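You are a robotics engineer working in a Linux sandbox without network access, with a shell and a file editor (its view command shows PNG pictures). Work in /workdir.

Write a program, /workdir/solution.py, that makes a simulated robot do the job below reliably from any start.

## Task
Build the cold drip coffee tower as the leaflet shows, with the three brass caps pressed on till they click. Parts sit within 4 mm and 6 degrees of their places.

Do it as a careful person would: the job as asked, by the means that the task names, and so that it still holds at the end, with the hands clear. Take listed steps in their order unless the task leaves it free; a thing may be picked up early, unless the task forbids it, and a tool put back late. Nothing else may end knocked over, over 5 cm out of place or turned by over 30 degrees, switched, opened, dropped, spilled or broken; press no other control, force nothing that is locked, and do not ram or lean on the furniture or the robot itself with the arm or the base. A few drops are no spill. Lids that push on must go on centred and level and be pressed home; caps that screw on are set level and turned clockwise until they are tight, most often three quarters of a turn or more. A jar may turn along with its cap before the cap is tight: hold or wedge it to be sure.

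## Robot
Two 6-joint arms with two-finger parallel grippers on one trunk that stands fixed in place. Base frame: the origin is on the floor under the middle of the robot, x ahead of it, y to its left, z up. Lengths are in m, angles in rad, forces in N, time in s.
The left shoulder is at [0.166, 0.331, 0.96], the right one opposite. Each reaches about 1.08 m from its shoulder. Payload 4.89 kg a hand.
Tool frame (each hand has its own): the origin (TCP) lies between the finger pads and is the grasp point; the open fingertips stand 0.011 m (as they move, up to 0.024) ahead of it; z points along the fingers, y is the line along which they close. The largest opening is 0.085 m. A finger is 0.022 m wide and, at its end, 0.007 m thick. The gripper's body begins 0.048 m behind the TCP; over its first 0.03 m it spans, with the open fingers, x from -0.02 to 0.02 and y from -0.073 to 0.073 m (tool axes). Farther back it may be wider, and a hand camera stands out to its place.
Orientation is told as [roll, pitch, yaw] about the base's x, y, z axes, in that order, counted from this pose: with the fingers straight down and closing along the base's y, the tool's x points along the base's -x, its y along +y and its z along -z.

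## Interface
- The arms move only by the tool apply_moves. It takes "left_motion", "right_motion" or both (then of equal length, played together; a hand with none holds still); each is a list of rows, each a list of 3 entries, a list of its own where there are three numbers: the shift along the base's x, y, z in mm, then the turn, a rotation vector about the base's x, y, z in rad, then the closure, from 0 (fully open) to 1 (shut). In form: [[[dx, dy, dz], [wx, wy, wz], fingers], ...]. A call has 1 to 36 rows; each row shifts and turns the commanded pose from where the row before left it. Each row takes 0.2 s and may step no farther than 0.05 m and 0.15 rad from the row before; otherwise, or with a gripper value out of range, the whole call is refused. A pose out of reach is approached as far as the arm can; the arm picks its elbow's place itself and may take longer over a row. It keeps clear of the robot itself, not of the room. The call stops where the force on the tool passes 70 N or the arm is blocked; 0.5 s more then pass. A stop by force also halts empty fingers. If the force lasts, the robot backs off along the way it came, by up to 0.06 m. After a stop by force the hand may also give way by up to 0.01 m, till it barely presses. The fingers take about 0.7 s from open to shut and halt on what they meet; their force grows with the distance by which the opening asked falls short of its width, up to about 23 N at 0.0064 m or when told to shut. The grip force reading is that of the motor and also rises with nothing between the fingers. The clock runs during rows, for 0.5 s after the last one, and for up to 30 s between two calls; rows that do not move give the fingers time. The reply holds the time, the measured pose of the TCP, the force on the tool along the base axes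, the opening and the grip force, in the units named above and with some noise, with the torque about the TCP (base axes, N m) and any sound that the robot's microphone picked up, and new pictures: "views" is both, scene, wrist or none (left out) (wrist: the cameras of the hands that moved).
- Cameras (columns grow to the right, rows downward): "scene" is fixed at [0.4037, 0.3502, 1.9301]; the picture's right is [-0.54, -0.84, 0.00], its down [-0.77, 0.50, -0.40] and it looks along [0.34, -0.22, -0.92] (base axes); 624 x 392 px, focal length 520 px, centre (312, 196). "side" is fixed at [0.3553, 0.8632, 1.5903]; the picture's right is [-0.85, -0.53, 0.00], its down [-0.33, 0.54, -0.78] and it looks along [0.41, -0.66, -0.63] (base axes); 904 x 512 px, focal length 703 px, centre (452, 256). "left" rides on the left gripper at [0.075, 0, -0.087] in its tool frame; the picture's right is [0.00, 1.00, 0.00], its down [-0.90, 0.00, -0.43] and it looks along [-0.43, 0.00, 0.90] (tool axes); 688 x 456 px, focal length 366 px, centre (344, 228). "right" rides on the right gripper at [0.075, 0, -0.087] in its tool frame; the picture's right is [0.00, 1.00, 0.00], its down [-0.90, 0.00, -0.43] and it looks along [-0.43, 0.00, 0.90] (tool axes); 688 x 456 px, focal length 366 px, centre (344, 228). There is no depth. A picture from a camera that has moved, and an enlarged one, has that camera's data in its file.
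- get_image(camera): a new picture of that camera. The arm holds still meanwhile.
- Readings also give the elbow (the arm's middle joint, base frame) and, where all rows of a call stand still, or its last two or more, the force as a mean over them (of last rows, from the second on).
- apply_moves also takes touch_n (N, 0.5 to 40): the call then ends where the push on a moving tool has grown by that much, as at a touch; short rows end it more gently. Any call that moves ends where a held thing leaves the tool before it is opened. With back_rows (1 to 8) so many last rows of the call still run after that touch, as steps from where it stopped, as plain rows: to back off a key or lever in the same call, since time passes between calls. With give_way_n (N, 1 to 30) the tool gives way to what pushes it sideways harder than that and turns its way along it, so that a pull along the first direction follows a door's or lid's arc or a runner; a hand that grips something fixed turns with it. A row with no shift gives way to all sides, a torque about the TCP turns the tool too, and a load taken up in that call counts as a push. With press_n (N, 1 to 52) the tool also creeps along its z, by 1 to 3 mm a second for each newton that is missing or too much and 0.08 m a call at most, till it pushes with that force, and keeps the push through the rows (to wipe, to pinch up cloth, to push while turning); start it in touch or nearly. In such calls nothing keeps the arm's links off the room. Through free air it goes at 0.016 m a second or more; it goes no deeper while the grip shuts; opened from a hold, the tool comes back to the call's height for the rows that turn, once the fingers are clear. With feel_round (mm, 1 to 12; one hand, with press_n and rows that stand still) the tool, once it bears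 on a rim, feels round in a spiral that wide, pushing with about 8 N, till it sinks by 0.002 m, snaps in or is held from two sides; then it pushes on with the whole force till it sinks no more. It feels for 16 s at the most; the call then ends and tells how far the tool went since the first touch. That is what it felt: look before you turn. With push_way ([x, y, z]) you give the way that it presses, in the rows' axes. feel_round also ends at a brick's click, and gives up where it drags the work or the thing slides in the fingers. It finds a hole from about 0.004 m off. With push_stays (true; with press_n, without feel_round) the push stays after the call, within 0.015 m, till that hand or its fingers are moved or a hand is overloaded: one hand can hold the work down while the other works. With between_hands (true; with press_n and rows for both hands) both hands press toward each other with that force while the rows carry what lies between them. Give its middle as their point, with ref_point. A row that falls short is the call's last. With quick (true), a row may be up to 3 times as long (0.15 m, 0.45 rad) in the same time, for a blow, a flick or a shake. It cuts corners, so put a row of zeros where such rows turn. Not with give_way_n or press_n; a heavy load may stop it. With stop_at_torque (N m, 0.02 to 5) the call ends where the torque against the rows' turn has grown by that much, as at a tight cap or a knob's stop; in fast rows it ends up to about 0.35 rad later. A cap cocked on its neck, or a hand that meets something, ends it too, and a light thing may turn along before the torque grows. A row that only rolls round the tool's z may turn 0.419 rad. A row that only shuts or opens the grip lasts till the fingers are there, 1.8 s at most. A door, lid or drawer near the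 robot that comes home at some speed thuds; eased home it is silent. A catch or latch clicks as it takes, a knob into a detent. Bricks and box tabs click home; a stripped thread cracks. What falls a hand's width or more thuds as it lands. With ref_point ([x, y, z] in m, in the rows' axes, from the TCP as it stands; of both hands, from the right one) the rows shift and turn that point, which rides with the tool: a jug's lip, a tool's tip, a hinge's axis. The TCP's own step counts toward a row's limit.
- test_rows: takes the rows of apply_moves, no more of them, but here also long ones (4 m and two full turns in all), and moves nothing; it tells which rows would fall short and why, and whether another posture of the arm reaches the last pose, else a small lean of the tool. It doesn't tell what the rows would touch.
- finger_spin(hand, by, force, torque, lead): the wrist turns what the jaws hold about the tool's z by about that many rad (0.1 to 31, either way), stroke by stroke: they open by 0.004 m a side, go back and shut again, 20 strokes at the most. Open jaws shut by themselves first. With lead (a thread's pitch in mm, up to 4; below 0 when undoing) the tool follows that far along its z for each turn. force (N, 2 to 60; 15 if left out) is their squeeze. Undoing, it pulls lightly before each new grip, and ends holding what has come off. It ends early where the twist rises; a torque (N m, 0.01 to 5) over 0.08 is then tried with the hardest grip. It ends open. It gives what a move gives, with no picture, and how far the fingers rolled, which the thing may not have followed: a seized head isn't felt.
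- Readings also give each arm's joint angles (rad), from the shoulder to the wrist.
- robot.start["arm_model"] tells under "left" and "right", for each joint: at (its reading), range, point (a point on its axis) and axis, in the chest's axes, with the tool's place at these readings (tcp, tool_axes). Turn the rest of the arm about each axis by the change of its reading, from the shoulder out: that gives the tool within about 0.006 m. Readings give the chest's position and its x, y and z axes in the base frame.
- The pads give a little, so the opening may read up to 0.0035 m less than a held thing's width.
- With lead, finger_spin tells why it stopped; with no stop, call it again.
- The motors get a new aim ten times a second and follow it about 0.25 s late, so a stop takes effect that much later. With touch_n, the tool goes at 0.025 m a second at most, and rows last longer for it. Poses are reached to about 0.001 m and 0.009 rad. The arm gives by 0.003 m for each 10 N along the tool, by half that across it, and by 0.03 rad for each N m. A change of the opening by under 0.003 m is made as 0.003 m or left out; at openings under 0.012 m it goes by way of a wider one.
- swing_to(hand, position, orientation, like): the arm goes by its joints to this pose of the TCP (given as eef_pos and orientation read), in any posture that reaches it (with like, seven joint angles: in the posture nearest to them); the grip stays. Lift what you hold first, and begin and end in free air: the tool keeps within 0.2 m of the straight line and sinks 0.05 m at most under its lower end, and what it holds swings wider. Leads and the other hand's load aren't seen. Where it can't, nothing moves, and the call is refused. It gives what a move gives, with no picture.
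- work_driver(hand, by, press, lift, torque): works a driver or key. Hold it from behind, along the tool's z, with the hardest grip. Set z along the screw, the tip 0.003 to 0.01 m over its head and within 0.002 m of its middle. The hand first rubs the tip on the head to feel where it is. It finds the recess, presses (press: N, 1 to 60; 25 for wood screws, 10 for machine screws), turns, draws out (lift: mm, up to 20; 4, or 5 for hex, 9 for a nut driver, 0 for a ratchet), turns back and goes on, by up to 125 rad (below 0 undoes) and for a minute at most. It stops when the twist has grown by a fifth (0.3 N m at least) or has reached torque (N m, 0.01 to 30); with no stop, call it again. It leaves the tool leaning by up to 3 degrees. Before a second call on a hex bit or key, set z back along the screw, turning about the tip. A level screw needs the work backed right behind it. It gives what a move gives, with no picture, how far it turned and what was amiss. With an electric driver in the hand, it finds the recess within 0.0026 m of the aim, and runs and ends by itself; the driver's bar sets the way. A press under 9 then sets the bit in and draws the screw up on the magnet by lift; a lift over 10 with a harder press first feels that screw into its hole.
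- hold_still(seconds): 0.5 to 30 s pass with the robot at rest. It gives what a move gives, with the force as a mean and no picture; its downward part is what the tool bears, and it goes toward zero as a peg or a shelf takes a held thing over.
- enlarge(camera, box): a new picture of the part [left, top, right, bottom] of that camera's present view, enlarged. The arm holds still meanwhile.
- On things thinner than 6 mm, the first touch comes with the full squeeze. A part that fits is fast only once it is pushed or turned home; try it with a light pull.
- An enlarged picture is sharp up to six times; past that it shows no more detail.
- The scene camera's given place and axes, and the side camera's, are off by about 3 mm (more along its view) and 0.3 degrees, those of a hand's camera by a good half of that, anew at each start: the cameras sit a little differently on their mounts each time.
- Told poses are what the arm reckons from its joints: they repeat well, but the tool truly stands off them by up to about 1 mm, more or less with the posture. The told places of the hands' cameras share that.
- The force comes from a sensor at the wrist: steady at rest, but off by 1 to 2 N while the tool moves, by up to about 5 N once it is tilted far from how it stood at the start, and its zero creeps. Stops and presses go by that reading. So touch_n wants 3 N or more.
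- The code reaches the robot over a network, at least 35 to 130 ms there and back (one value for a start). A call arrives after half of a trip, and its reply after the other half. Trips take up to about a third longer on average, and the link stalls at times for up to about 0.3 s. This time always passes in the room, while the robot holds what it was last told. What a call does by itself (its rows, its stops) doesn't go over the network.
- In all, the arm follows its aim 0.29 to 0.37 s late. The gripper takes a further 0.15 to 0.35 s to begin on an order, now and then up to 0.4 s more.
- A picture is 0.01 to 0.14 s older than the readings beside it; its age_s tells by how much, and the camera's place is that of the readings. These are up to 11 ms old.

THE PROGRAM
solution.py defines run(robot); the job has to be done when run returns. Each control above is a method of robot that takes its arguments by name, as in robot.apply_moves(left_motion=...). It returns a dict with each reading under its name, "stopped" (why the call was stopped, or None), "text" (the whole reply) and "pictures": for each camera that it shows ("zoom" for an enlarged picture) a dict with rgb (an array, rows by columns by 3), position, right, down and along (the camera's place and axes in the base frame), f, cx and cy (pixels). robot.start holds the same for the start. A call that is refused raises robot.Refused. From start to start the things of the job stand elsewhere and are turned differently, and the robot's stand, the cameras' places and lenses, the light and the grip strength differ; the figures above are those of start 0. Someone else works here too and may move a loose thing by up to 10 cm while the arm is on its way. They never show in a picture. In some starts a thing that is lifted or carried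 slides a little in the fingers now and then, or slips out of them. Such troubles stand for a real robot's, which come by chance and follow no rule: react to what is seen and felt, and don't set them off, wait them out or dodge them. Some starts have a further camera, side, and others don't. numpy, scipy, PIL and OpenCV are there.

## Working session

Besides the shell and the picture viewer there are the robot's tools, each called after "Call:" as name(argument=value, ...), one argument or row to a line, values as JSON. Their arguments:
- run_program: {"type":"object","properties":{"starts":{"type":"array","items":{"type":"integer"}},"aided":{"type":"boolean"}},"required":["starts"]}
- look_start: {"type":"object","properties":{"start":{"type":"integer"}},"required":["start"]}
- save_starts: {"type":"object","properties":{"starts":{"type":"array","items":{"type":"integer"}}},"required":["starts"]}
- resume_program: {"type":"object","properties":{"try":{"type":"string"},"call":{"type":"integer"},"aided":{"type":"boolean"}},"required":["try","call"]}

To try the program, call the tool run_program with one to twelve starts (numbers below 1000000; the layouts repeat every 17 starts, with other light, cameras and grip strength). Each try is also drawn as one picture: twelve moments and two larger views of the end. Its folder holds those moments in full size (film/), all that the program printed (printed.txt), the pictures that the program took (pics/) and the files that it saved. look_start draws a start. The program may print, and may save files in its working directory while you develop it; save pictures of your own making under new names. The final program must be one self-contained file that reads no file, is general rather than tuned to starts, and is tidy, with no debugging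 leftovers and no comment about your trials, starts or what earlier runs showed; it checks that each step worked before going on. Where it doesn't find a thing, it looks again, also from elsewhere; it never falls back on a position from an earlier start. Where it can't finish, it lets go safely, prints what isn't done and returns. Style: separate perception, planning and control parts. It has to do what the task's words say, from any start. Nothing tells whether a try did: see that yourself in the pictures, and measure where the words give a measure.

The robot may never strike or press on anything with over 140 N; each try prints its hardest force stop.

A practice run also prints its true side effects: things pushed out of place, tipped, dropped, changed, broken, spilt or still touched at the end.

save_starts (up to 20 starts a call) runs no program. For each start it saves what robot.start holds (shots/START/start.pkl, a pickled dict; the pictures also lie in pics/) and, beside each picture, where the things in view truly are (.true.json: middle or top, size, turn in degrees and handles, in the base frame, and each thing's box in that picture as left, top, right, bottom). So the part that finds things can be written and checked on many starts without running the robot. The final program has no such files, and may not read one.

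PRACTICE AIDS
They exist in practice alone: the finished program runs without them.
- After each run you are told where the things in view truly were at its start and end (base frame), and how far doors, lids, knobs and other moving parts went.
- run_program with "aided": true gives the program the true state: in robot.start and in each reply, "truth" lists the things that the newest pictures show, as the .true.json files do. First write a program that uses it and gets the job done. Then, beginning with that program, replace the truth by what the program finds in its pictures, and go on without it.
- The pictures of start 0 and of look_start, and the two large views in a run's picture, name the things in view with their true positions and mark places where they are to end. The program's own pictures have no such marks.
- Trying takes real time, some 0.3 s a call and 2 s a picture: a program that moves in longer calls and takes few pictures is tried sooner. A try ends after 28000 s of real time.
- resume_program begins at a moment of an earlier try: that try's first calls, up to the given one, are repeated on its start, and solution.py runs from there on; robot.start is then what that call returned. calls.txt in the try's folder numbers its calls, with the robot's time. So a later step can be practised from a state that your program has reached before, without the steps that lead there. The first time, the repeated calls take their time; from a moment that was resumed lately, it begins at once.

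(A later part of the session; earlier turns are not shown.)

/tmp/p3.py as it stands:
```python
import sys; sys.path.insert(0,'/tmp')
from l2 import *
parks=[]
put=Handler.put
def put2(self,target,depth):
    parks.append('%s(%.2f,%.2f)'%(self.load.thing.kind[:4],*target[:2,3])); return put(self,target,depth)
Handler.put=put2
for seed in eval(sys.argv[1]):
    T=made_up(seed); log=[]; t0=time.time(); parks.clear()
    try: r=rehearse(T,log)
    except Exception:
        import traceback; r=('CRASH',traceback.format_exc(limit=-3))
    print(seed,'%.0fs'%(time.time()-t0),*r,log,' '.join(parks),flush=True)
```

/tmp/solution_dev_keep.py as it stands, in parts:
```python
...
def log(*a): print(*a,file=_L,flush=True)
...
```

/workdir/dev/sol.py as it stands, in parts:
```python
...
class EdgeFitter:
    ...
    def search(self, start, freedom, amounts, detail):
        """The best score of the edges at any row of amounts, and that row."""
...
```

View /tmp/v.png

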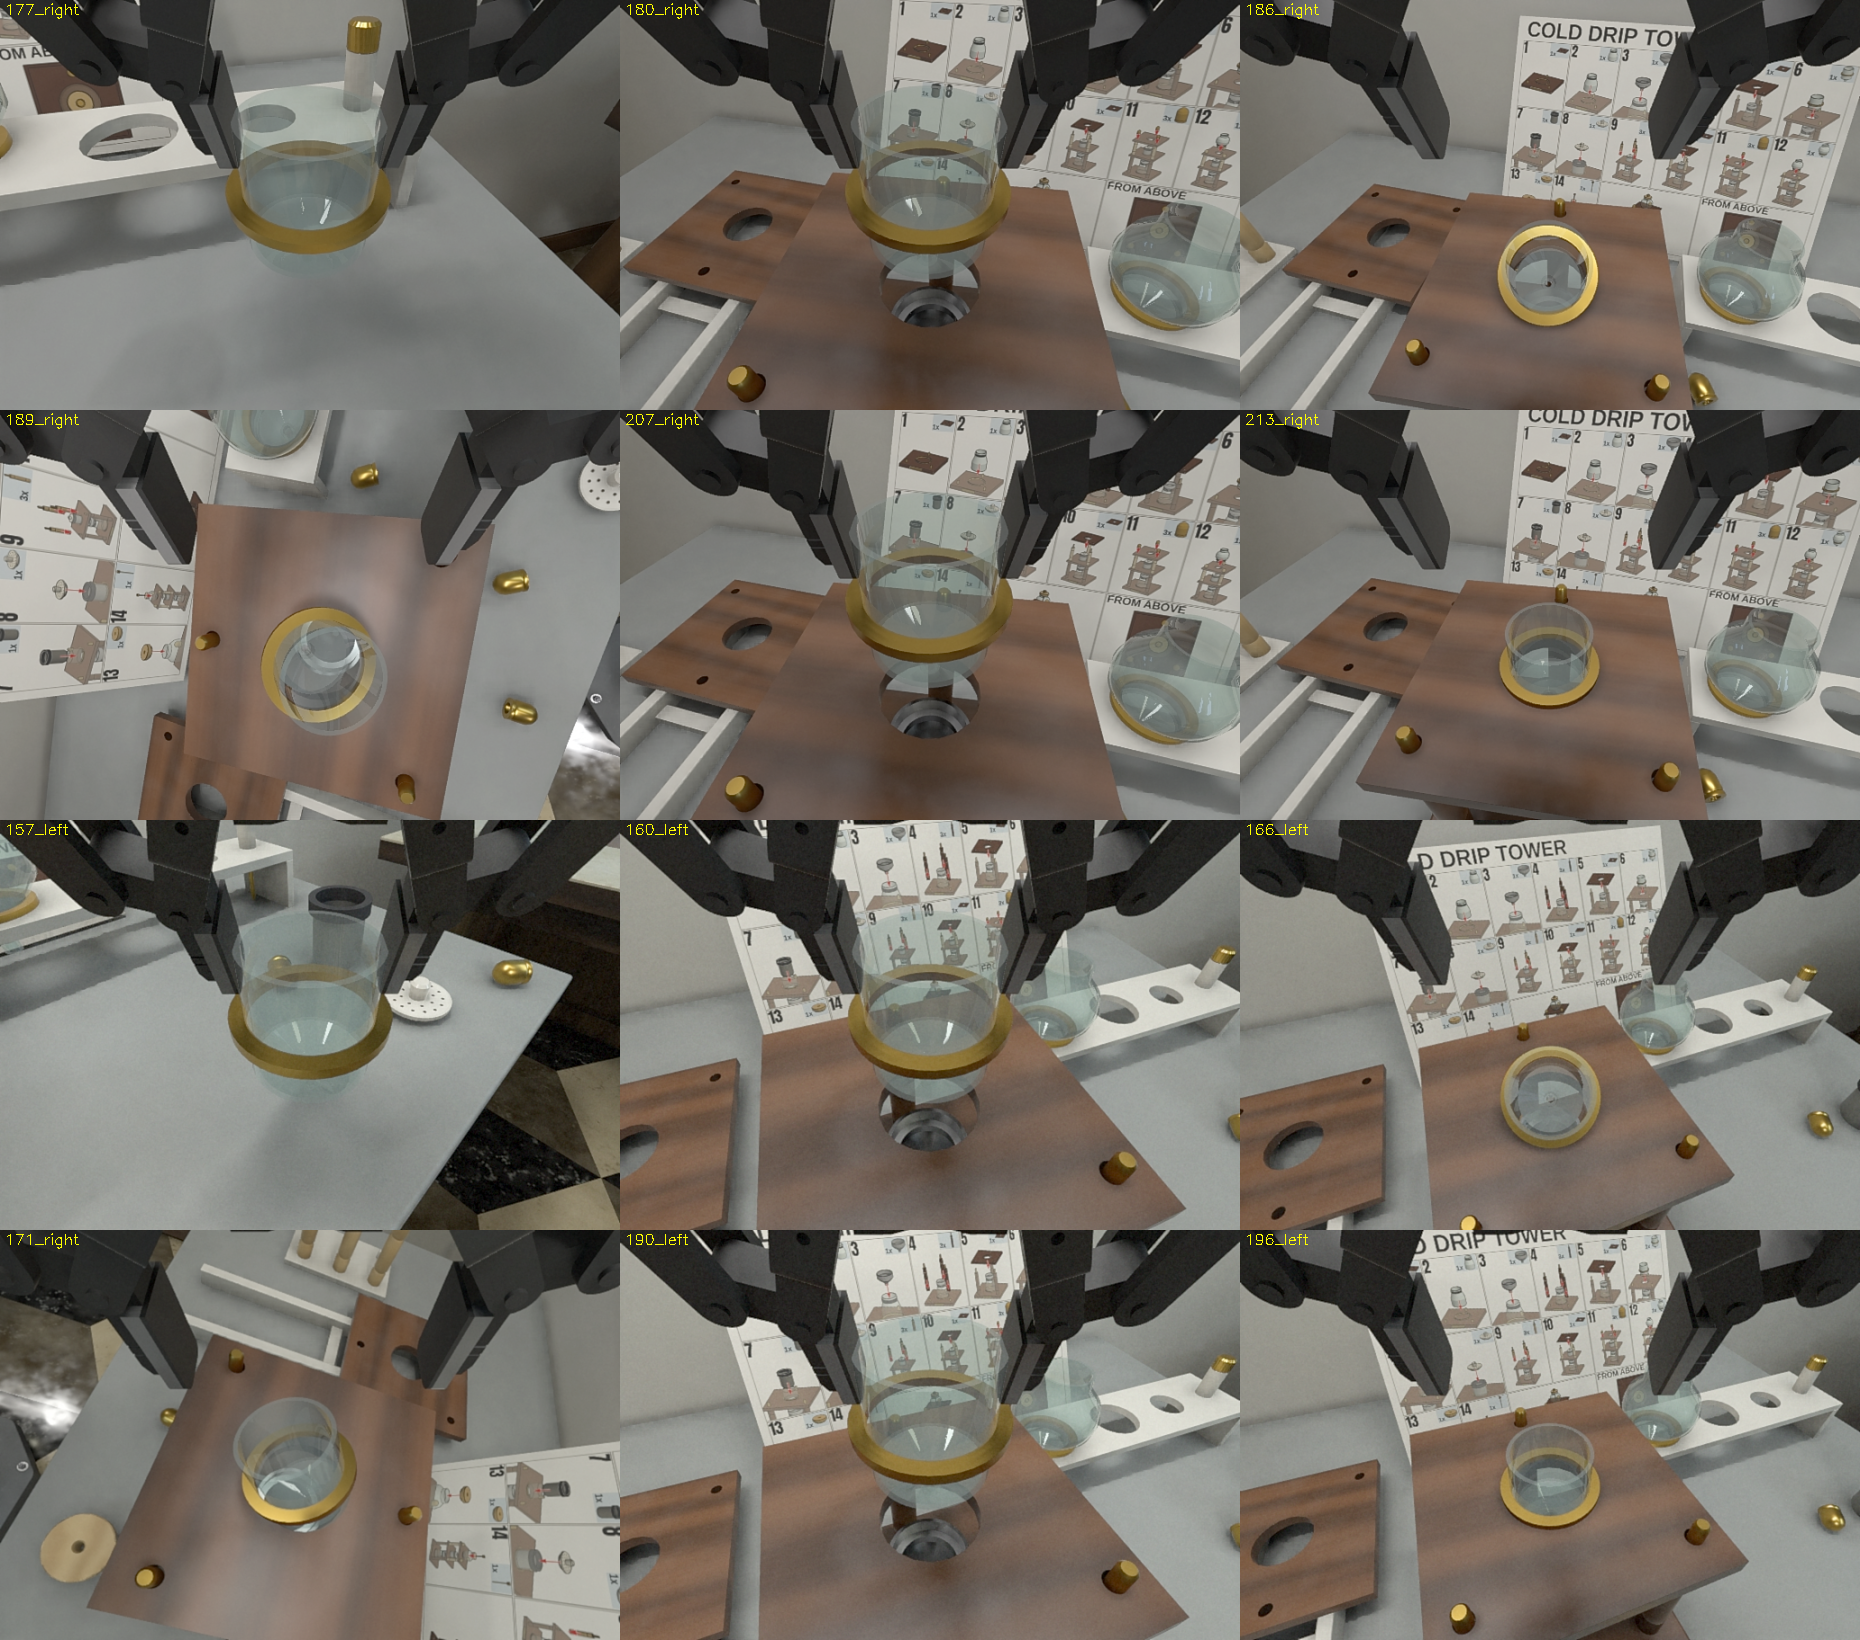

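```bash
cd /workdir && python - <<'E'
import glob,re,collections,numpy as np
L=collections.defaultdict(list); V=collections.defaultdict(list)
for f in sorted(glob.glob('runs/02[78]*/log.txt')+glob.glob('runs/03[23]*/log.txt')):
    step=None; cur=[]; prev=''
    for line in open(f):
        if line.startswith(('STEP','END')):
            if len(cur)>1 or (cur and cur[0]>2.5): L[step].append((f.split('/')[1][-2:],cur))
            step=re.sub(r' \d$','',line[5:].split(' #')[0]); cur=[]
        m=re.search(r'lowered to (\S+)',line)
        if m: cur.append(float(m[1]))
        m=re.search(r'verify \S+ ([a-z ]+) \d+ d .*sup (\S+) n (\d+)',line)
        if m and m[1] in('chamber','globe'): V[m[1],step].append((float(m[2]),int(m[3])))
for k,v in L.items(): print(k,len(v),v)
for k,v in V.items(): print(k,len(v),sorted(v)[:14],np.median([a for a,b in v]))
E
grep -n '"glass rack": Shape' -A4 src/b_shapes.py
```

```text
cap 11 [('38', [15.0, 2.1]), ('42', [2.8, 2.8]), ('48', [14.1, 14.1, 0.7]), ('57', [3.0, 2.9]), ('61', [3.2, 2.8]), ('72', [2.7, 2.2]), ('72', [17.5, 17.7, 4.4, 4.6]), ('76', [2.9, 2.7]), ('77', [14.6, 14.8, 1.4]), ('81', [2.5, 2.1]), ('81', [2.9, 3.2])]
upper plate 5 [('39', [4.1, 3.9]), ('43', [25.8, 26.2, 26.7, 26.5, -1.6]), ('43', [25.3, 25.5, 26.8, 26.7, 26.6, 26.7, 26.4, 26.3, -1.6]), ('60', [3.4, 0.2]), ('84', [6.0, 0.4])]
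funnel 5 [('40', [0.6, 1.0]), ('51', [0.3, -0.2]), ('57', [0.8, -0.6]), ('68', [0.8, -0.1]), ('74', [0.9, -0.3])]
short post 1 [('41', [18.5, 18.5, 18.6, 18.4, 18.4, 18.6, 18.3, 3.3, 3.6])]
stopper 1 [('43', [5.4, 4.6, 6.2, -0.4])]
chamber 6 [('48', [23.8, 10.4]), ('51', [23.9, -0.5]), ('61', [23.5, -0.3]), ('64', [23.7, -0.2]), ('78', [23.8, 0.2]), ('79', [23.5, 12.4])]
globe 6 [('58', [13.1, 13.2]), ('59', [15.3, 14.1]), ('62', [12.4, 0.0]), ('65', [13.6, 13.3]), ('72', [13.4, -0.0]), ('77', [12.7, -0.1])]
long post 1 [('60', [2.8, 2.5])]
('chamber', 'chamber') 49 [(0.34, 238), (0.38, 241), (0.39, 219), (0.41, 219), (0.63, 216), (0.67, 216), (0.68, 216), (0.68, 217), (0.68, 217), (0.69, 216), (0.72, 204), (0.72, 216), (0.73, 216), (0.73, 216)] 0.76
('chamber', 'upper plate') 52 [(0.75, 113), (0.77, 107), (0.78, 102), (0.78, 114), (0.78, 115), (0.8, 111), (0.8, 114), (0.81, 111), (0.83, 110), (0.84, 108), (0.84, 110), (0.84, 112), (0.85, 100), (0.85, 100)] 0.88
('globe', 'globe') 62 [(0.03, 331), (0.04, 331), (0.05, 330), (0.11, 330), (0.14, 330), (0.15, 331), (0.19, 331), (0.19, 331), (0.2, 329), (0.2, 330), (0.23, 332), (0.24, 328), (0.42, 330), (0.42, 331)] 0.605
('globe', 'needle') 46 [(0.69, 163), (0.7, 163), (0.7, 174), (0.73, 156), (0.73, 174), (0.74, 176), (0.74, 178), (0.75, 174), (0.75, 180), (0.76, 169), (0.76, 176), (0.78, 166), (0.78, 174), (0.78, 174)] 0.8
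('globe', 'stopper') 1 [(0.66, 327)] 0.66
209:    "glass rack": Shape(Block("white", (90, 330, 10), (0, 0, 56),
210-                              holes=[(0, 115, 28.5), (0, 15, 28.5), (0, -70, 20), (0, -135, 4)]),
211-                        Block(None, (90, 10, 56), (0, -160, 0), trust=0.3),
212-                        Block(None, (90, 10, 56), (0, 160, 0), trust=0.3),
213-                        band(None, 4, 10, 66, 105, (0, -135, 0))),
```

```bash
cd /workdir; cmp solution.py /tmp/solution_035.py && echo same; diff -r src /tmp/src_035 && echo srcsame; wc -l solution.py src/*.py; pgrep -af p3.py; grep -c . /tmp/l3_0.txt /tmp/l3_1.txt; grep -c FAIL /tmp/l3_0.txt /tmp/l3_1.txt
```

```text
same
srcsame
  2833 solution.py
   103 src/a_geometry.py
   384 src/b_shapes.py
   137 src/c_robot_model.py
   301 src/d_perception.py
   355 src/e_finding.py
   346 src/e_hunting.py
   516 src/f_planning.py
   173 src/g_control.py
   518 src/h_job.py
  5666 total
/tmp/l3_0.txt:48
/tmp/l3_1.txt:49
/tmp/l3_0.txt:0
/tmp/l3_1.txt:0
```

```bash
cd /workdir; cat src/h_job.py
```

```text
def pointing_down(x, y, z, tilt=0.0):
    return frame((x, y, z)) @ turn(-Y * tilt) @ frame(rotation=FINGERS_DOWN)


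WAITING = {"left": pointing_down(0.45, 0.6, 1.1), "right": pointing_down(0.45, -0.6, 1.1)}
OVERVIEWS = [{"left": pointing_down(0.7, 0.46, 1.08), "right": pointing_down(0.7, -0.42, 1.08)},
             {"left": pointing_down(0.72, 0.2, 1.08), "right": pointing_down(0.72, -0.16, 1.08)},
             {"left": pointing_down(0.85, 0.22, 1.08, 0.15), "right": pointing_down(0.87, -0.4, 1.06, 0.15)},
             {"left": pointing_down(0.6, 0.36, 1.02, 0.5), "right": pointing_down(0.62, -0.26, 1.0, 0.55)}]


class Pilot:
    """Leads the arms through free air, round all that is known."""

    def __init__(self, body, world):
        self.body, self.world = body, world

    def withdraw(self, hand):
        if apart(self.body.tool(hand), WAITING[hand]) > 20 * MM:
            self.travel(Arm(hand), Arm(hand).joints(WAITING[hand][None])[0], self.body.opening(hand))

    def reach(self, arm, tool, opening, load=None):
        """Brings a hand to a pose, with the other arm out of its way."""
        self.withdraw(HANDS[arm.hand == HANDS[0]])
        self.travel(arm, arm.joints(tool[None])[0], opening, load)

    def travel(self, arm, joints, opening, load=None):
        present = self.body.arm(arm.hand)
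        if present != arm:
            self.travel(present, present.threshold, self.body.opening(arm.hand))
            self.body.swing(arm)
        if load:
            skin = carry(inverse(load.hold), load.thing.shape.skin)
            router = Router(arm, self.world.without(load.thing), opening, skin)
        else:
            router = Router(arm, self.world.things + self.world.lost, opening)
            self.body.set_fingers(arm.hand, opening)
        corners = router.route(self.body.joints(arm.hand), joints)
        if corners is None:
            raise NoWay(f"no free way for the {arm.hand} hand")
        self.body.travel(arm, corners, 0.5 if load else 1.0)

    def look_at(self, points, distances=(0.26, 0.32), arms=ARMS, former_eyes=()):
        """A view of the points from wherever they show best; None if they can't be seen."""
        for arm, joints in plan_looks(self.world, points, distances, arms, former_eyes)[:4]:
            try:
                self.reach(arm, arm.poses(joints[None])[0], FULL_OPENING)
            except NoWay:
                continue
            return self.body.look(arm.hand)[0]
        return None


# ============================================================================
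# The job
# ============================================================================

class Scout:
    """Keeps the world model true: finds the things, and checks that they are where they are thought to be."""

    MOST_LOOKS = 40

    def __init__(self, pilot):
        self.pilot, self.body, self.world = pilot, pilot.body, pilot.world

    def survey(self):
        """Calibrates the cameras and finds the whole kit."""
        body, shots = self.body, {hand: [] for hand in HANDS}
        for hand in HANDS if self.world.things else ():
            self.pilot.withdraw(hand)
        for poses in [WAITING] + OVERVIEWS:
            body.go({hand: straight(body.tool(hand), poses[hand]) for hand in HANDS})
            if poses is WAITING:
                overview = body.overlook()
            for hand in HANDS:
                shots[hand].append(body.look(hand))
        views = []
        for hand in HANDS:
            body.mounts[hand] = calibrate_mount([view for view, _ in shots[hand][:3]])
            own = [view.taken_from(tool @ body.mounts[hand], view.blockers) for view, tool in shots[hand][1:]]
            body.greys[hand] = table_grey(own, TABLE_HEIGHT)
            for view in own:
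                view.grey = body.greys[hand]
            views += own
        overview.grey = body.greys["scene"] = table_grey([overview], TABLE_HEIGHT)
        self.find_kit(views, [overview])

    def look_at_thing(self, thing, former_eyes=()):
        distances = np.array([0.15, 0.2, 0.28]) + thing.shape.radius
        return self.pilot.look_at(all_points([thing]), distances, former_eyes=former_eyes)

    def find_kit(self, views, far_views):
        """Looks into the views, then at doubtful sightings and at unseen places, till nothing is missing."""
        world, hopes, checked = self.world, Hopes(Terrain([])), []
        for _ in range(self.MOST_LOOKS):
            finder = Finder(world, views, far_views, checked)
            doubtful = [sighting.thing for kind in world.missing() for sighting in finder.find(kind)]
            if not world.missing():
                return
            unchecked = [thing for thing in doubtful if not finder.was_checked(thing)]
            if unchecked:
                checked.append(unchecked[0].middle)
                view = self.look_at_thing(unchecked[0])
            else:
                view = self.pilot.look_at(hopes.next_places(views, world.things))
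            views += [view] * bool(view)
        raise Hopeless(f"not found: {', '.join(world.missing())}")

    def recover(self, lost):
        """Looks at unseen places and at whatever might be the lost thing, till it is found."""
        known = [thing for thing in self.world.things if not (lost.kind == "base" and thing.placed)]
        hunt, views = Hunt(lost.kind, known), []
        hopes = Hopes(hunt.terrain, [lost])
        for count in range(self.MOST_LOOKS):
            suspect = hunt.suspect(max(1.5 - 0.1 * count, 0.9))
            view = self.look_at_thing(*suspect) if suspect else self.pilot.look_at(hopes.next_places(views, known))
            if view:
                views.append(view)
                hunt.add(view)
                found = hunt.catch()
                if found:
                    self.world.lost.remove(lost)
                    self.world.things.append(found)
                    return
        raise Hopeless(f"the {lost.kind} is nowhere to be seen")

    def verify(self, thing, view=None):
        """Refines a thing's pose from the view or from a look of its own, and gives it up as lost if it isn't there."""
        enough = 0.6 if thing.kind == "plate" else 0.45
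        for look, least in ((lambda: view, enough), (lambda: self.look_at_thing(thing), 0.7 * enough)):
            view = look()
            if view:
                fit = EdgeFitter([thing], [view], self.world.without(thing)).fit(resting(thing, 1.5))
                if fit.support > least and fit.seen > 12:
                    thing.pose = fit.motion @ thing.pose
                    return
        if view and fit.seen > 12:
            self.world.lose(thing)
            raise Trouble(f"the {thing.kind} isn't in its place")


class Handler:
    """Picks things up and puts them down."""

    # Where a part that doesn't go in is tried next (mm): along the camera's view, which tells least, and across it.
    PROBES = [(0, 0), (0, 0), (3, 0), (-3, 0), (0, 3), (0, -3), (6, 0), (-6, 0), (4, 4), (-4, -4), (4, -4), (-4, 4)]

    def __init__(self, scout):
        self.scout, self.pilot, self.body, self.world = scout, scout.pilot, scout.body, scout.world
        self.load, self.replans = None, 0

    # --- Picking up

    def take(self, thing, transfer):
        """Takes hold of a thing; False if it lies otherwise than the transfer was planned for."""
        access, hand, planned = transfer.pick, transfer.arm.hand, thing.pose
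        start, others = shifted(access.tool, access.empty_way), self.world.without(thing)
        hidden = access.leeway and in_sight((start @ CAMERA_MOUNT)[:3, 3], all_points([thing]), others).mean() < 0.35
        view = self.scout.look_at_thing(thing) if hidden else None
        self.pilot.reach(transfer.arm, start, access.opening)
        sighting = confirm(thing, [view or self.body.look(hand)[0]], others)
        if sighting.merit < 0.5 and sighting.support < 0.55:
            self.world.lose(thing)
            raise Trouble(f"the {thing.kind} isn't where it was")
        shift, thing.pose = sighting.thing.middle - thing.middle, sighting.thing.pose
        turned, fussy = norm(turn_between(planned, thing.pose)) / DEG, self.replans < 2
        if norm(shift) > (1.5 if access.leeway and fussy else 5) * MM or turned > (8 if fussy else 22):
            self.replans += 1
            return False
        self.replans = 0
        tool = thing.pose @ inverse(planned) @ access.tool if turned < 8 else shifted(access.tool, shift)
        self.body.move(hand, shifted(tool, 0.8 * access.empty_way))
        try:
            self.body.feel_along(hand, tool, 18 if access.leeway else 7)
            self.grasp(thing, transfer, sighting.support)
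        except Trouble:
            self.let_go(hand, access.opening, shifted(tool, access.empty_way))
            self.world.lose(thing)
            raise
        return True

    def pick(self, thing, transfer):
        """Like take, and lifts the thing too."""
        if not self.take(thing, transfer):
            return False
        hand, lifted = transfer.arm.hand, shifted(thing.pose, transfer.pick.loaded_way)
        self.body.move(hand, lifted @ self.load.hold, 0.35)
        self.inspect_load()
        if lifted[2, 3] - thing.position[2] > 3 * MM:
            self.body.move(hand, shifted(self.body.tool(hand), Z * (lifted[2, 3] - thing.position[2])), 0.35)
        return True

    def grasp(self, thing, transfer, support):
        """Shuts the fingers on a thing whose edges have shown with this support."""
        hand, meant = transfer.arm.hand, transfer.pick.meant
        view, tool = self.body.look(hand)
        fit = EdgeFitter([thing], [view], self.world.without(thing)).fit(resting(thing, 1.2))
        if fit.seen > 30 and fit.support < 0.45 * support:
            raise Trouble(f"the {thing.kind} isn't between the fingers")
        self.body.sounds.clear()
        self.body.set_fingers(hand, 0)
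        if abs(self.body.opening(hand) - transfer.grip.width + 1 * MM) > 4 * MM:
            raise Trouble(f"the fingers didn't shut on the {thing.kind} as they should")
        # The pads square the thing up; only its offsets within their plane remain.
        seen, contact = inverse(tool) @ fit.motion @ thing.pose, Z * 10 * MM
        twist = np.r_[carry(seen @ inverse(meant), contact) - contact, turn_between(meant, seen)] * [1, 0, 1, 0, 1, 0]
        hold = inverse(twisted(meant, twist, contact))
        illusion = fit_illusion(thing.moved(fit.motion), view, self.world.without(thing))
        thing.pose = tool @ inverse(hold)
        seeming_shift = illusion.motion[:3, 3] @ tool[:3, :3]
        self.load = Load(thing, transfer.arm, transfer.grip, hold, illusion.support, seeming_shift)

    def holds(self):
        return self.body.opening(self.load.arm.hand) > 2.5 * MM and not self.body.slipped

    def inspect_load(self):
        """Measures how the thing sits in the hand; gives the view and the tool's pose in the thing's frame."""
        load, thing = self.load, self.load.thing
        view, tool = self.body.look(load.arm.hand)
        if not self.holds():
            raise Trouble(f"the {thing.kind} slipped out of the hand")
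        illusion = tool[:3, :3] @ load.illusion
        thing.pose = shifted(tool @ inverse(load.hold), illusion)
        opening = self.body.opening(load.arm.hand)
        fit, slid = fit_in_hand(thing, tool, opening, view, self.world.without(thing), load.support)
        thing.pose = shifted(fit.motion @ thing.pose, -illusion)
        load.in_doubt = fit.support < (0.3 if abs(opening - load.grip.width) < 5 * MM else 0.6) * load.support
        if load.in_doubt:
            raise Trouble(f"it doesn't show how the {thing.kind} sits in the hand")
        hold = inverse(thing.pose) @ tool
        if slid:
            if apart(hold, load.hold) > 2 * MM or norm(turn_between(hold, load.hold)) > 2 * DEG:
                load.grip = Grip(hold, opening + 0.5 * MM)
            load.hold, load.support = hold, fit.support
        return view, hold

    # --- Putting down

    def let_go(self, hand, opening, clear):
        self.body.set_fingers(hand, opening)
        self.body.move(hand, clear, 0.4)

    def aligned(self, target, hold):
        """The tool's pose, turned no more than needed, that brings the held thing to the target."""
        if self.load.thing.kind != "plate":
            off = inverse(target) @ self.body.tool(self.load.arm.hand) @ inverse(hold)
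            target = target @ turn(Z * np.arctan2(off[1, 0] - off[0, 1], off[0, 0] + off[1, 1]))
        return target @ hold

    def lower(self, tool, depth, force=5):
        """Lowers the hand to the tool's pose till it touches; tells how far above that pose it stopped."""
        hand = self.load.arm.hand
        heights = [self.body.tool(hand)[2, 3] - tool[2, 3]]
        while heights[-1] > -7 * MM:
            delicate = heights[-1] < 7 * MM or heights[-1] > depth - 6 * MM
            heights.append(heights[-1] - (1.3 if delicate else 4) * MM)
        self.body.push(hand, [shifted(tool, Z * height) for height in heights], force)
        if not self.holds():
            raise Trouble(f"the {self.load.thing.kind} slipped out of the hand")
        return self.body.tool(hand)[2, 3] - tool[2, 3]

    def insert(self, aim, depth):
        """Lowers the held thing into the pose that `aim` finds in a view, and gives that; None if it has slid."""
        hand, kind, grip = self.load.arm.hand, self.load.thing.kind, self.load.grip
        # Round parts that have gone in a good way find the rest by themselves.
        low_enough = {"plate": 5 * MM, "carafe": 2.5 * MM}.get(kind, max(4 * MM, depth - 8 * MM))
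        for along, across in np.array(self.PROBES) * MM:
            for _ in range(3):
                view, hold = self.inspect_load()
                if self.load.grip is not grip:
                    return None
                target = aim(view)
                tool = self.aligned(target, hold)
                tool = shifted(tool, along * unit(np.cross(tool[:3, 1], Z)) + across * tool[:3, 1])
                present = self.body.tool(hand)
                far = norm((tool - present)[:2, 3]) > 7 * MM or norm(turn_between(tool, present)) > 5 * DEG
                self.body.move(hand, shifted(tool, Z * (depth + (12 if far else 6) * MM)), 0.3)
                if not far:
                    break
            height = self.lower(tool, depth)
            if 2.5 * MM < height < depth - 6 * MM:
                height = self.lower(tool, depth, 10)
            if height < low_enough:
                return target
            self.body.move(hand, shifted(self.body.tool(hand), Z * (depth + 10 * MM - height)), 0.3)
        raise Trouble(f"the {kind} doesn't go in")

    def press_home(self):
        """Presses the held cap down, ever harder, till it is heard to click; tells whether it was."""
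        for force in (18, 26, 34, 40):
            if not self.body.clicked:
                self.body.press_down(self.load.arm.hand, force)
        return self.body.clicked

    def seat(self, target, depth, aim=None):
        """Takes the held thing into its place; gives the hand's access and the thing's pose there."""
        load, thing = self.load, self.load.thing
        for _ in range(4):
            access = plan_putting(load, target, depth, self.world.without(thing))
            if not access:
                break
            self.pilot.reach(load.arm, shifted(access.tool, access.loaded_way), load.grip.width, load)
            self.body.sounds.clear()
            pose = self.insert(aim or (lambda view: target), depth)
            if pose is not None:
                return access, pose
        raise Trouble(f"the {thing.kind} can't be put there as it is held")

    def leave(self, access, pose):
        """Lets the seated thing go, and checks that it stays."""
        thing, hand = self.load.thing, self.load.arm.hand
        sunk = (pose @ self.load.hold - self.body.tool(hand))[2, 3]
        thing.pose, self.load = pose, None
        # Fingers that have slid down the thing may lie on what bears it, and would drag that along.
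        if sunk > 1.5 * MM:
            self.let_go(hand, access.opening, shifted(self.body.tool(hand), Z * (sunk + 1.5 * MM)))
        self.let_go(hand, access.opening, shifted(self.body.tool(hand), access.empty_way))
        self.scout.verify(thing, self.body.look(hand)[0])

    def put(self, target, depth):
        self.leave(*self.seat(target, depth))

    def empty_hand(self):
        """Puts a thing that is still held aside, or gives one up as lost that has fallen."""
        load, thing, hand = self.load, self.load.thing, self.load.arm.hand
        others = self.world.without(thing)
        self.body.stand(hand, 4)
        if self.holds():
            tipped = (table_places(thing.kind, lean, others) for lean in (0, 90, 55))
            places = (place for place in itertools.chain(parking_places(thing.kind, others), *tipped)
                      if not load.in_doubt and plan_putting(load, *place, others))
            for place in itertools.islice(places, load.parkings_tried, 3):
                load.parkings_tried += 1
                return self.put(*place)
            self.set_down_anyhow()
        tool = self.body.tool(hand)
        opening, way = plan_leaving(load, tool, others)
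        thing.pose, self.load = tool @ inverse(load.hold), None
        self.world.lose(thing)
        self.let_go(hand, opening, shifted(tool, way))

    def set_down_anyhow(self):
        """Lowers the held thing onto a free place till it or the hand touches."""
        load, hand = self.load, self.load.arm.hand
        for low in plan_setting_down(load, self.body.tool(hand), self.world.without(load.thing))[:4]:
            try:
                self.pilot.reach(load.arm, shifted(low, 0.07 * Z), load.grip.width, load)
            except NoWay:
                continue
            self.body.push(hand, straight(self.body.tool(hand), shifted(low, -0.04 * Z), 0.12), 5)
            return


class Job:
    """Follows the leaflet, and takes stock after whatever goes wrong."""

    MOST_ATTEMPTS, MOST_PRESSINGS = 18, 3

    def __init__(self, robot):
        self.body, self.world = Body(robot), World()
        self.pilot = Pilot(self.body, self.world)
        self.scout = Scout(self.pilot)
        self.handler = Handler(self.scout)
        self.built, self.steps = {}, leaflet_steps(Thing("base", np.eye(4)))
        self.clicked, self.pressings, self.attempts = set(), Counter(), Counter()

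    def aim(self, step, view):
        """The step's target as a view of the hand shows it; a plate hides too much of its posts for that."""
        whole, bearers = fit_bearers(step, self.built, view, self.world.things)
        if whole.seen > 40 and whole.support < 0.15:
            raise Trouble("the tower isn't where it was")
        target = step.target(self.built if step.kind == "plate" else bearers)
        if step.kind in ("sieve", "spreader"):
            # The play in this stack adds up, so each part is set nearer to the tower's axis than its bearer.
            inward = (self.built["base"].pose - step.target(self.built))[:3, 3] * [1, 1, 0]
            target = shifted(target, unit(inward) * min(norm(inward) / 2, 1.2 * MM))
        return target

    def check_storey(self, arms=ARMS):
        """Looks at the parts that have been built in since the last plate."""
        newest_first = reversed(self.built.values())
        parts = list(itertools.takewhile(lambda part: part.kind not in ("plate", "base"), newest_first))
        tops = np.vstack([carry(part.pose, circle(5 * MM, part.shape.high[2], 4)) for part in parts])
        view = self.pilot.look_at(tops, (0.24, 0.3), arms)
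        for part in parts:
            self.scout.verify(part, view)

    def check_carafe(self, step):
        """Strikes the carafe off the list again if it is off the middle of its ring, which leaves it much play."""
        carafe = self.built[step.name]
        view = self.pilot.look_at(all_points([carafe]), (0.28, 0.33))
        for part in (self.built["base"], carafe):
            self.scout.verify(part, view)
        if not self.sits(step, carafe, step.target(self.built)):
            self.built.pop(step.name).placed = False

    def sits(self, step, thing, target):
        """Whether a part is in its place."""
        if step.kind == "cap":
            return step in self.clicked and apart(thing.pose, target) < 10 * MM
        askew = norm(turn_between(thing.pose, target)) if step.kind == "plate" else lean_of(thing.pose)
        return apart(thing.pose, target) < (2.6 if step.kind == "carafe" else 3.2) * MM and askew < 2.5 * DEG

    def fit_part(self, step):
        """Brings a part one transfer nearer to its place in the tower."""
        target, depth = step.target(self.built), step.depth * MM
        thing = min(self.world.all(step.kind, placed=False),
                    key=lambda each: (apart(each.pose, target) > 40 * MM, each.middle[0]))
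        if self.sits(step, thing, target):
            thing.placed, self.built[step.name] = True, thing
            return
        plan = plan_transfers(thing, self.world.without(thing), target, depth)
        transfer = plan[0] if plan else plan_righting(thing, self.world.without(thing))
        if not transfer:
            self.world.lose(thing)
            raise Trouble(f"no way to get at the {step.kind}")
        if len(plan) == 1 and step.kind == "plate":
            self.check_storey([transfer.arm])
            target = step.target(self.built)
        if step.kind == "cap" and len(plan) == 1 and apart(thing.pose, target) < 4 * MM:
            if self.handler.take(thing, transfer):
                self.settle(step, thing, transfer.pick, target)
        elif self.handler.pick(thing, transfer):
            if len(plan) == 1:
                self.settle(step, thing, *self.handler.seat(target, depth, partial(self.aim, step)))
            else:
                self.handler.put(transfer.target, transfer.depth)

    def settle(self, step, thing, access, pose):
        """Finishes a step whose part the hand holds in its place; a cap that doesn't click is pressed anew later."""
        if step.kind == "cap":
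            self.pressings[step] += 1
            if self.handler.press_home():
                self.clicked.add(step)
        if step.kind != "cap" or step in self.clicked or self.pressings[step] >= self.MOST_PRESSINGS:
            thing.placed, self.built[step.name] = True, thing
        self.handler.leave(access, pose)
        if step.kind == "carafe" and self.attempts[1] < 6:
            self.check_carafe(step)

    def clear_the_way(self):
        """Parks the parts that would be hard to get at once the tower has grown."""
        built, loose = dict(self.built), [thing for thing in self.world.things if not thing.placed]
        for step in self.steps_left():
            target = step.target(built)
            thing = min((each for each in loose if each.kind == step.kind), key=lambda each: each.middle[0])
            loose.remove(thing)
            later = loose + list(built.values())
            if norm((thing.middle - built["base"].middle)[:2]) < 0.3 and step.kind != "plate":
                cost = pick_cost(thing, later)
                if cost > GOOD_TRANSFER - 1 and pick_cost(thing, self.world.without(thing)) < cost - 1:
                    for _ in range(3):
                        plan = plan_transfers(thing, self.world.without(thing), target, step.depth * MM, later)
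                        if plan and self.handler.pick(thing, plan[0]):
                            self.handler.put(plan[0].target, plan[0].depth)
                            break
            built[step.name] = Thing(step.kind, target)

    def steps_left(self):
        return [step for step in self.steps if step.name not in self.built]

    def take_stock(self):
        """Empties the hand, finds what is missing, and strikes what has left the tower off the list."""
        if self.handler.load:
            self.handler.empty_hand()
            for base in self.world.all("base"):
                self.scout.verify(base)
        while self.world.lost:
            self.scout.recover(self.world.lost[-1])
        if self.world.missing():
            self.scout.survey()
        base, former = self.world.all("base")[0], self.built.get("base")
        self.built = {name: part for name, part in self.built.items() if part in self.world.things}
        if base is not former:
            for part in self.built.values():
                part.pose = base.pose @ inverse(former.pose) @ part.pose
            base.placed, self.built, self.steps = True, {"base": base, **self.built}, leaflet_steps(base)

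    def build(self):
        while self.attempts[len(self.built)] < self.MOST_ATTEMPTS:
            self.attempts[len(self.built)] += 1
            try:
                self.take_stock()
                if not self.steps_left():
                    return self.check_storey()
                step = self.steps_left()[0]
                if step is self.steps[2]:
                    self.clear_the_way()
                if self.attempts[len(self.built)] % 4 == 3:
                    for name in step.bearers:
                        self.scout.verify(self.built[name])
                self.fit_part(step)
            except Trouble as trouble:
                print(f"Setback: {trouble}")
        raise Hopeless("too many setbacks")

    def finish(self):
        """Puts down what is still held, and takes the hands clear."""
        actions = [self.handler.empty_hand] if self.handler.load else []
        for action in actions + [partial(self.pilot.withdraw, hand) for hand in HANDS]:
            try:
                action()
            except Trouble as trouble:
                print(f"Setback: {trouble}")


def run(robot):
    job = Job(robot)
    try:
        job.build()
    except Hopeless as reason:
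        print(f"Giving up: {reason}.  Not done: {', '.join(step.name for step in job.steps_left()) or 'the check'}.")
    for step in job.steps:
        if step.kind == "cap" and step.name in job.built and step not in job.clicked:
            print(f"Not sure to be done: {step.name} wasn't heard to click.")
    job.finish()
```

```bash
cd /workdir; pkill -f p3.py; grep -n "def leaflet_steps" -B32 -A32 src/f_planning.py; sed -n 1,140p src/b_shapes.py
```

```text
# ============================================================================
# Models: the kit's shapes
# ============================================================================

def ring_edge(radius, height):
    """Points and tangents along a level circle."""
    points = circle(radius, height, int(np.clip(radius / (0.5 * MM), 10, 48)))
    return points, unit(np.cross(Z, points))


def line_edge(start, end):
    """Points and tangents along a straight edge."""
    start, end = np.asarray(start, float), np.asarray(end, float)
    count = int(np.clip(norm(end - start) / (2 * MM), 1, 24))
    shares = (np.arange(count)[:, None] + 0.5) / count
    return start + shares * (end - start), np.tile(unit(end - start), (count, 1))


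class Lathe:
    """A solid of revolution, given by its closed (radius, height) profile."""

    CELL, BORDER = 0.25 * MM, 8 * MM

    def __init__(self, colour, profile, at=(0, 0, 0), trust=1.0):
        self.profile = np.array(profile, float) * MM
        self.colour, self.at, self.trust = colour, np.array(at) * MM, trust
        (_, low), (wide, high) = self.profile.min(0), self.profile.max(0)
        self.corners = self.at + [[-wide, -wide, low], [wide, wide, high]]
        self.hull = self.at + np.vstack([circle(radius, height, 16, 0) for radius, height in self.profile])
        self.origin = np.array([0, low - self.BORDER])
        self.extent = np.array([wide + self.BORDER, high + self.BORDER]) - self.origin
        columns, rows = np.ceil(self.extent / self.CELL).astype(int) + 1
        solid = np.zeros((rows, columns), np.uint8)
        cv2.fillPoly(solid, [np.round((self.profile - self.origin) / self.CELL).astype(np.int32)], 1)
        self.field = self.CELL * (ndimage.distance_transform_edt(1 - solid)
                                  - np.maximum(ndimage.distance_transform_edt(solid) - 1, 0))

    def samples(self, pose):
        """Points inside the posed solid, on a few heights."""
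        hull, chance, samples = carry(pose, self.hull), np.random.default_rng(0), []
        low, high = hull.min(0), hull.max(0)
        count = int(np.clip((high - low)[2] / (10 * MM), 1, 5))
        wanted = int(np.clip(norm((high - low)[:2]) / (3 * MM), 8, 32) / count ** 0.5)
        for height in low[2] + (np.arange(count) + 0.5) / count * (high - low)[2]:
            points = np.c_[chance.uniform(low[:2], high[:2], (1500, 2)), np.full(1500, height)]
            samples.append(points[self.distance(carry(inverse(pose), points)) < 0.3 * MM][:wanted])
        return np.vstack(samples)

    def skin(self):
        """Points spread over the surface."""
        rings = []
        for start, end in zip(self.profile, np.roll(self.profile, -1, 0)):
            for radius, height in np.linspace(start, end, int(norm(end - start) / (14 * MM)) + 1, endpoint=False):
                rings.append(circle(radius, height, int(np.clip(radius / (2.5 * MM), 4, 12))))
        return self.at + np.vstack(rings)

    def distance(self, points):
        points = points - self.at
        plane = np.stack([np.hypot(points[:, 0], points[:, 1]), points[:, 2]], -1) - self.origin
        inside = np.clip(plane, 0, self.extent)
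        cell = np.round(inside / self.CELL).astype(int)
        return self.field[cell[:, 1], cell[:, 0]] + norm(plane - inside)

    def edges(self, eye):
        """The creases, and the outlines as seen from the eye."""
        eye = eye - self.at
        away, bearing = max(np.hypot(eye[0], eye[1]), 1e-6), np.arctan2(eye[1], eye[0])
        runs = unit(np.roll(self.profile, -1, 0) - self.profile)
        for k, ((r0, z0), (r1, z1)) in enumerate(zip(self.profile, np.roll(self.profile, -1, 0))):
            if r0 > 0 and runs[k] @ runs[k - 1] < np.cos(33 * DEG):
                yield ring_edge(r0, z0)
            elif r0 > 0 and runs[k - 1, 1] > 0.05:
                points, tangents = ring_edge(r0, z0)
                sights = np.c_[points[:, :2] @ eye[:2] / r0 - r0, np.full(len(points), z0 - eye[2])]
                grazed = np.prod(sights @ runs[[k - 1, k], ::-1].T, 1) < 0
                yield points[grazed], tangents[grazed]
            if runs[k, 1] > 0.05 and r0 + r1 > 0:
                cosine = (r0 + runs[k, 0] / runs[k, 1] * (eye[2] - z0)) / away
                if abs(cosine) < 1:
                    for angle in (bearing - np.arccos(cosine), bearing + np.arccos(cosine)):
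                        out = np.array([np.cos(angle), np.sin(angle), 0])
                        yield line_edge(r0 * out + z0 * Z, r1 * out + z1 * Z)


class Block:
    """A box that stands on the point `at`, with upright (x, y, radius) holes."""

    def __init__(self, colour, size, at=(0, 0, 0), holes=(), trust=1.0):
        self.half = np.array(size) * MM / 2
        self.at = np.array(at) * MM + self.half[2] * Z
        self.holes = np.array(holes, float).reshape(-1, 3) * MM
        self.colour, self.trust = colour, trust
        self.corners = self.at + [-self.half, self.half]
        self.hull = grid(*self.corners.T)

    def border(self, outward):
        """Points in the top face's plane, so far outside its edge."""
        shares = grid(np.linspace(-1, 1, 7), np.linspace(-1, 1, 7), [1])
        return self.at + shares[np.abs(shares[:, :2]).max(1) == 1] * (self.half + [outward, outward, 0])

    def samples(self, pose):
        """Points on the posed top face."""
        points = np.vstack([self.border(-6 * MM), self.border(-20 * MM)])
        return carry(pose, points[self.distance(points) < 0.3 * MM])

    def skin(self):
        """Points spread over the top and the bottom."""
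        points = self.at + self.half * grid(np.linspace(-1, 1, 11), np.linspace(-1, 1, 11), [-1, 1])
        return np.vstack([points[self.distance(points) < 0.3 * MM]]
                         + [self.at + circle(radius, -self.half[2], 6) + [x, y, 0] for x, y, radius in self.holes])

    def distance(self, points):
        points = points - self.at
        over = np.abs(points) - self.half
        distance = norm(np.maximum(over, 0)) + np.minimum(over.max(1), 0)
        for x, y, radius in self.holes:
            within = radius - np.hypot(points[:, 0] - x, points[:, 1] - y)
            distance = np.where((within > 0) & (distance > 0), np.hypot(within, distance),
                                np.maximum(distance, within))
        return distance

    def edges(self, eye):
        square = np.array([[1, 1, 1], [-1, 1, 1], [-1, -1, 1], [1, -1, 1]]) * self.half
        for start, end in zip(square, np.roll(square, 1, 0)):
            yield line_edge(start, end)
            yield line_edge(start * [1, 1, -1], end * [1, 1, -1])
        for x, y, radius in self.holes:
            points, tangents = ring_edge(radius, self.half[2])
            yield points + [x, y, 0], tangents


class Shape:
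    """A union of solids in the frame of a thing, whose origin is its foot."""

    def __init__(self, *solids):
        self.solids = solids
        corners = np.vstack([solid.corners for solid in solids])
        self.low, self.high = corners.min(0), corners.max(0)
        self.hull, self.box = np.vstack([solid.hull for solid in solids]), grid(*zip(self.low, self.high))
        self.middle, self.radius = (self.low + self.high) / 2, norm(self.high - self.low) / 2
```

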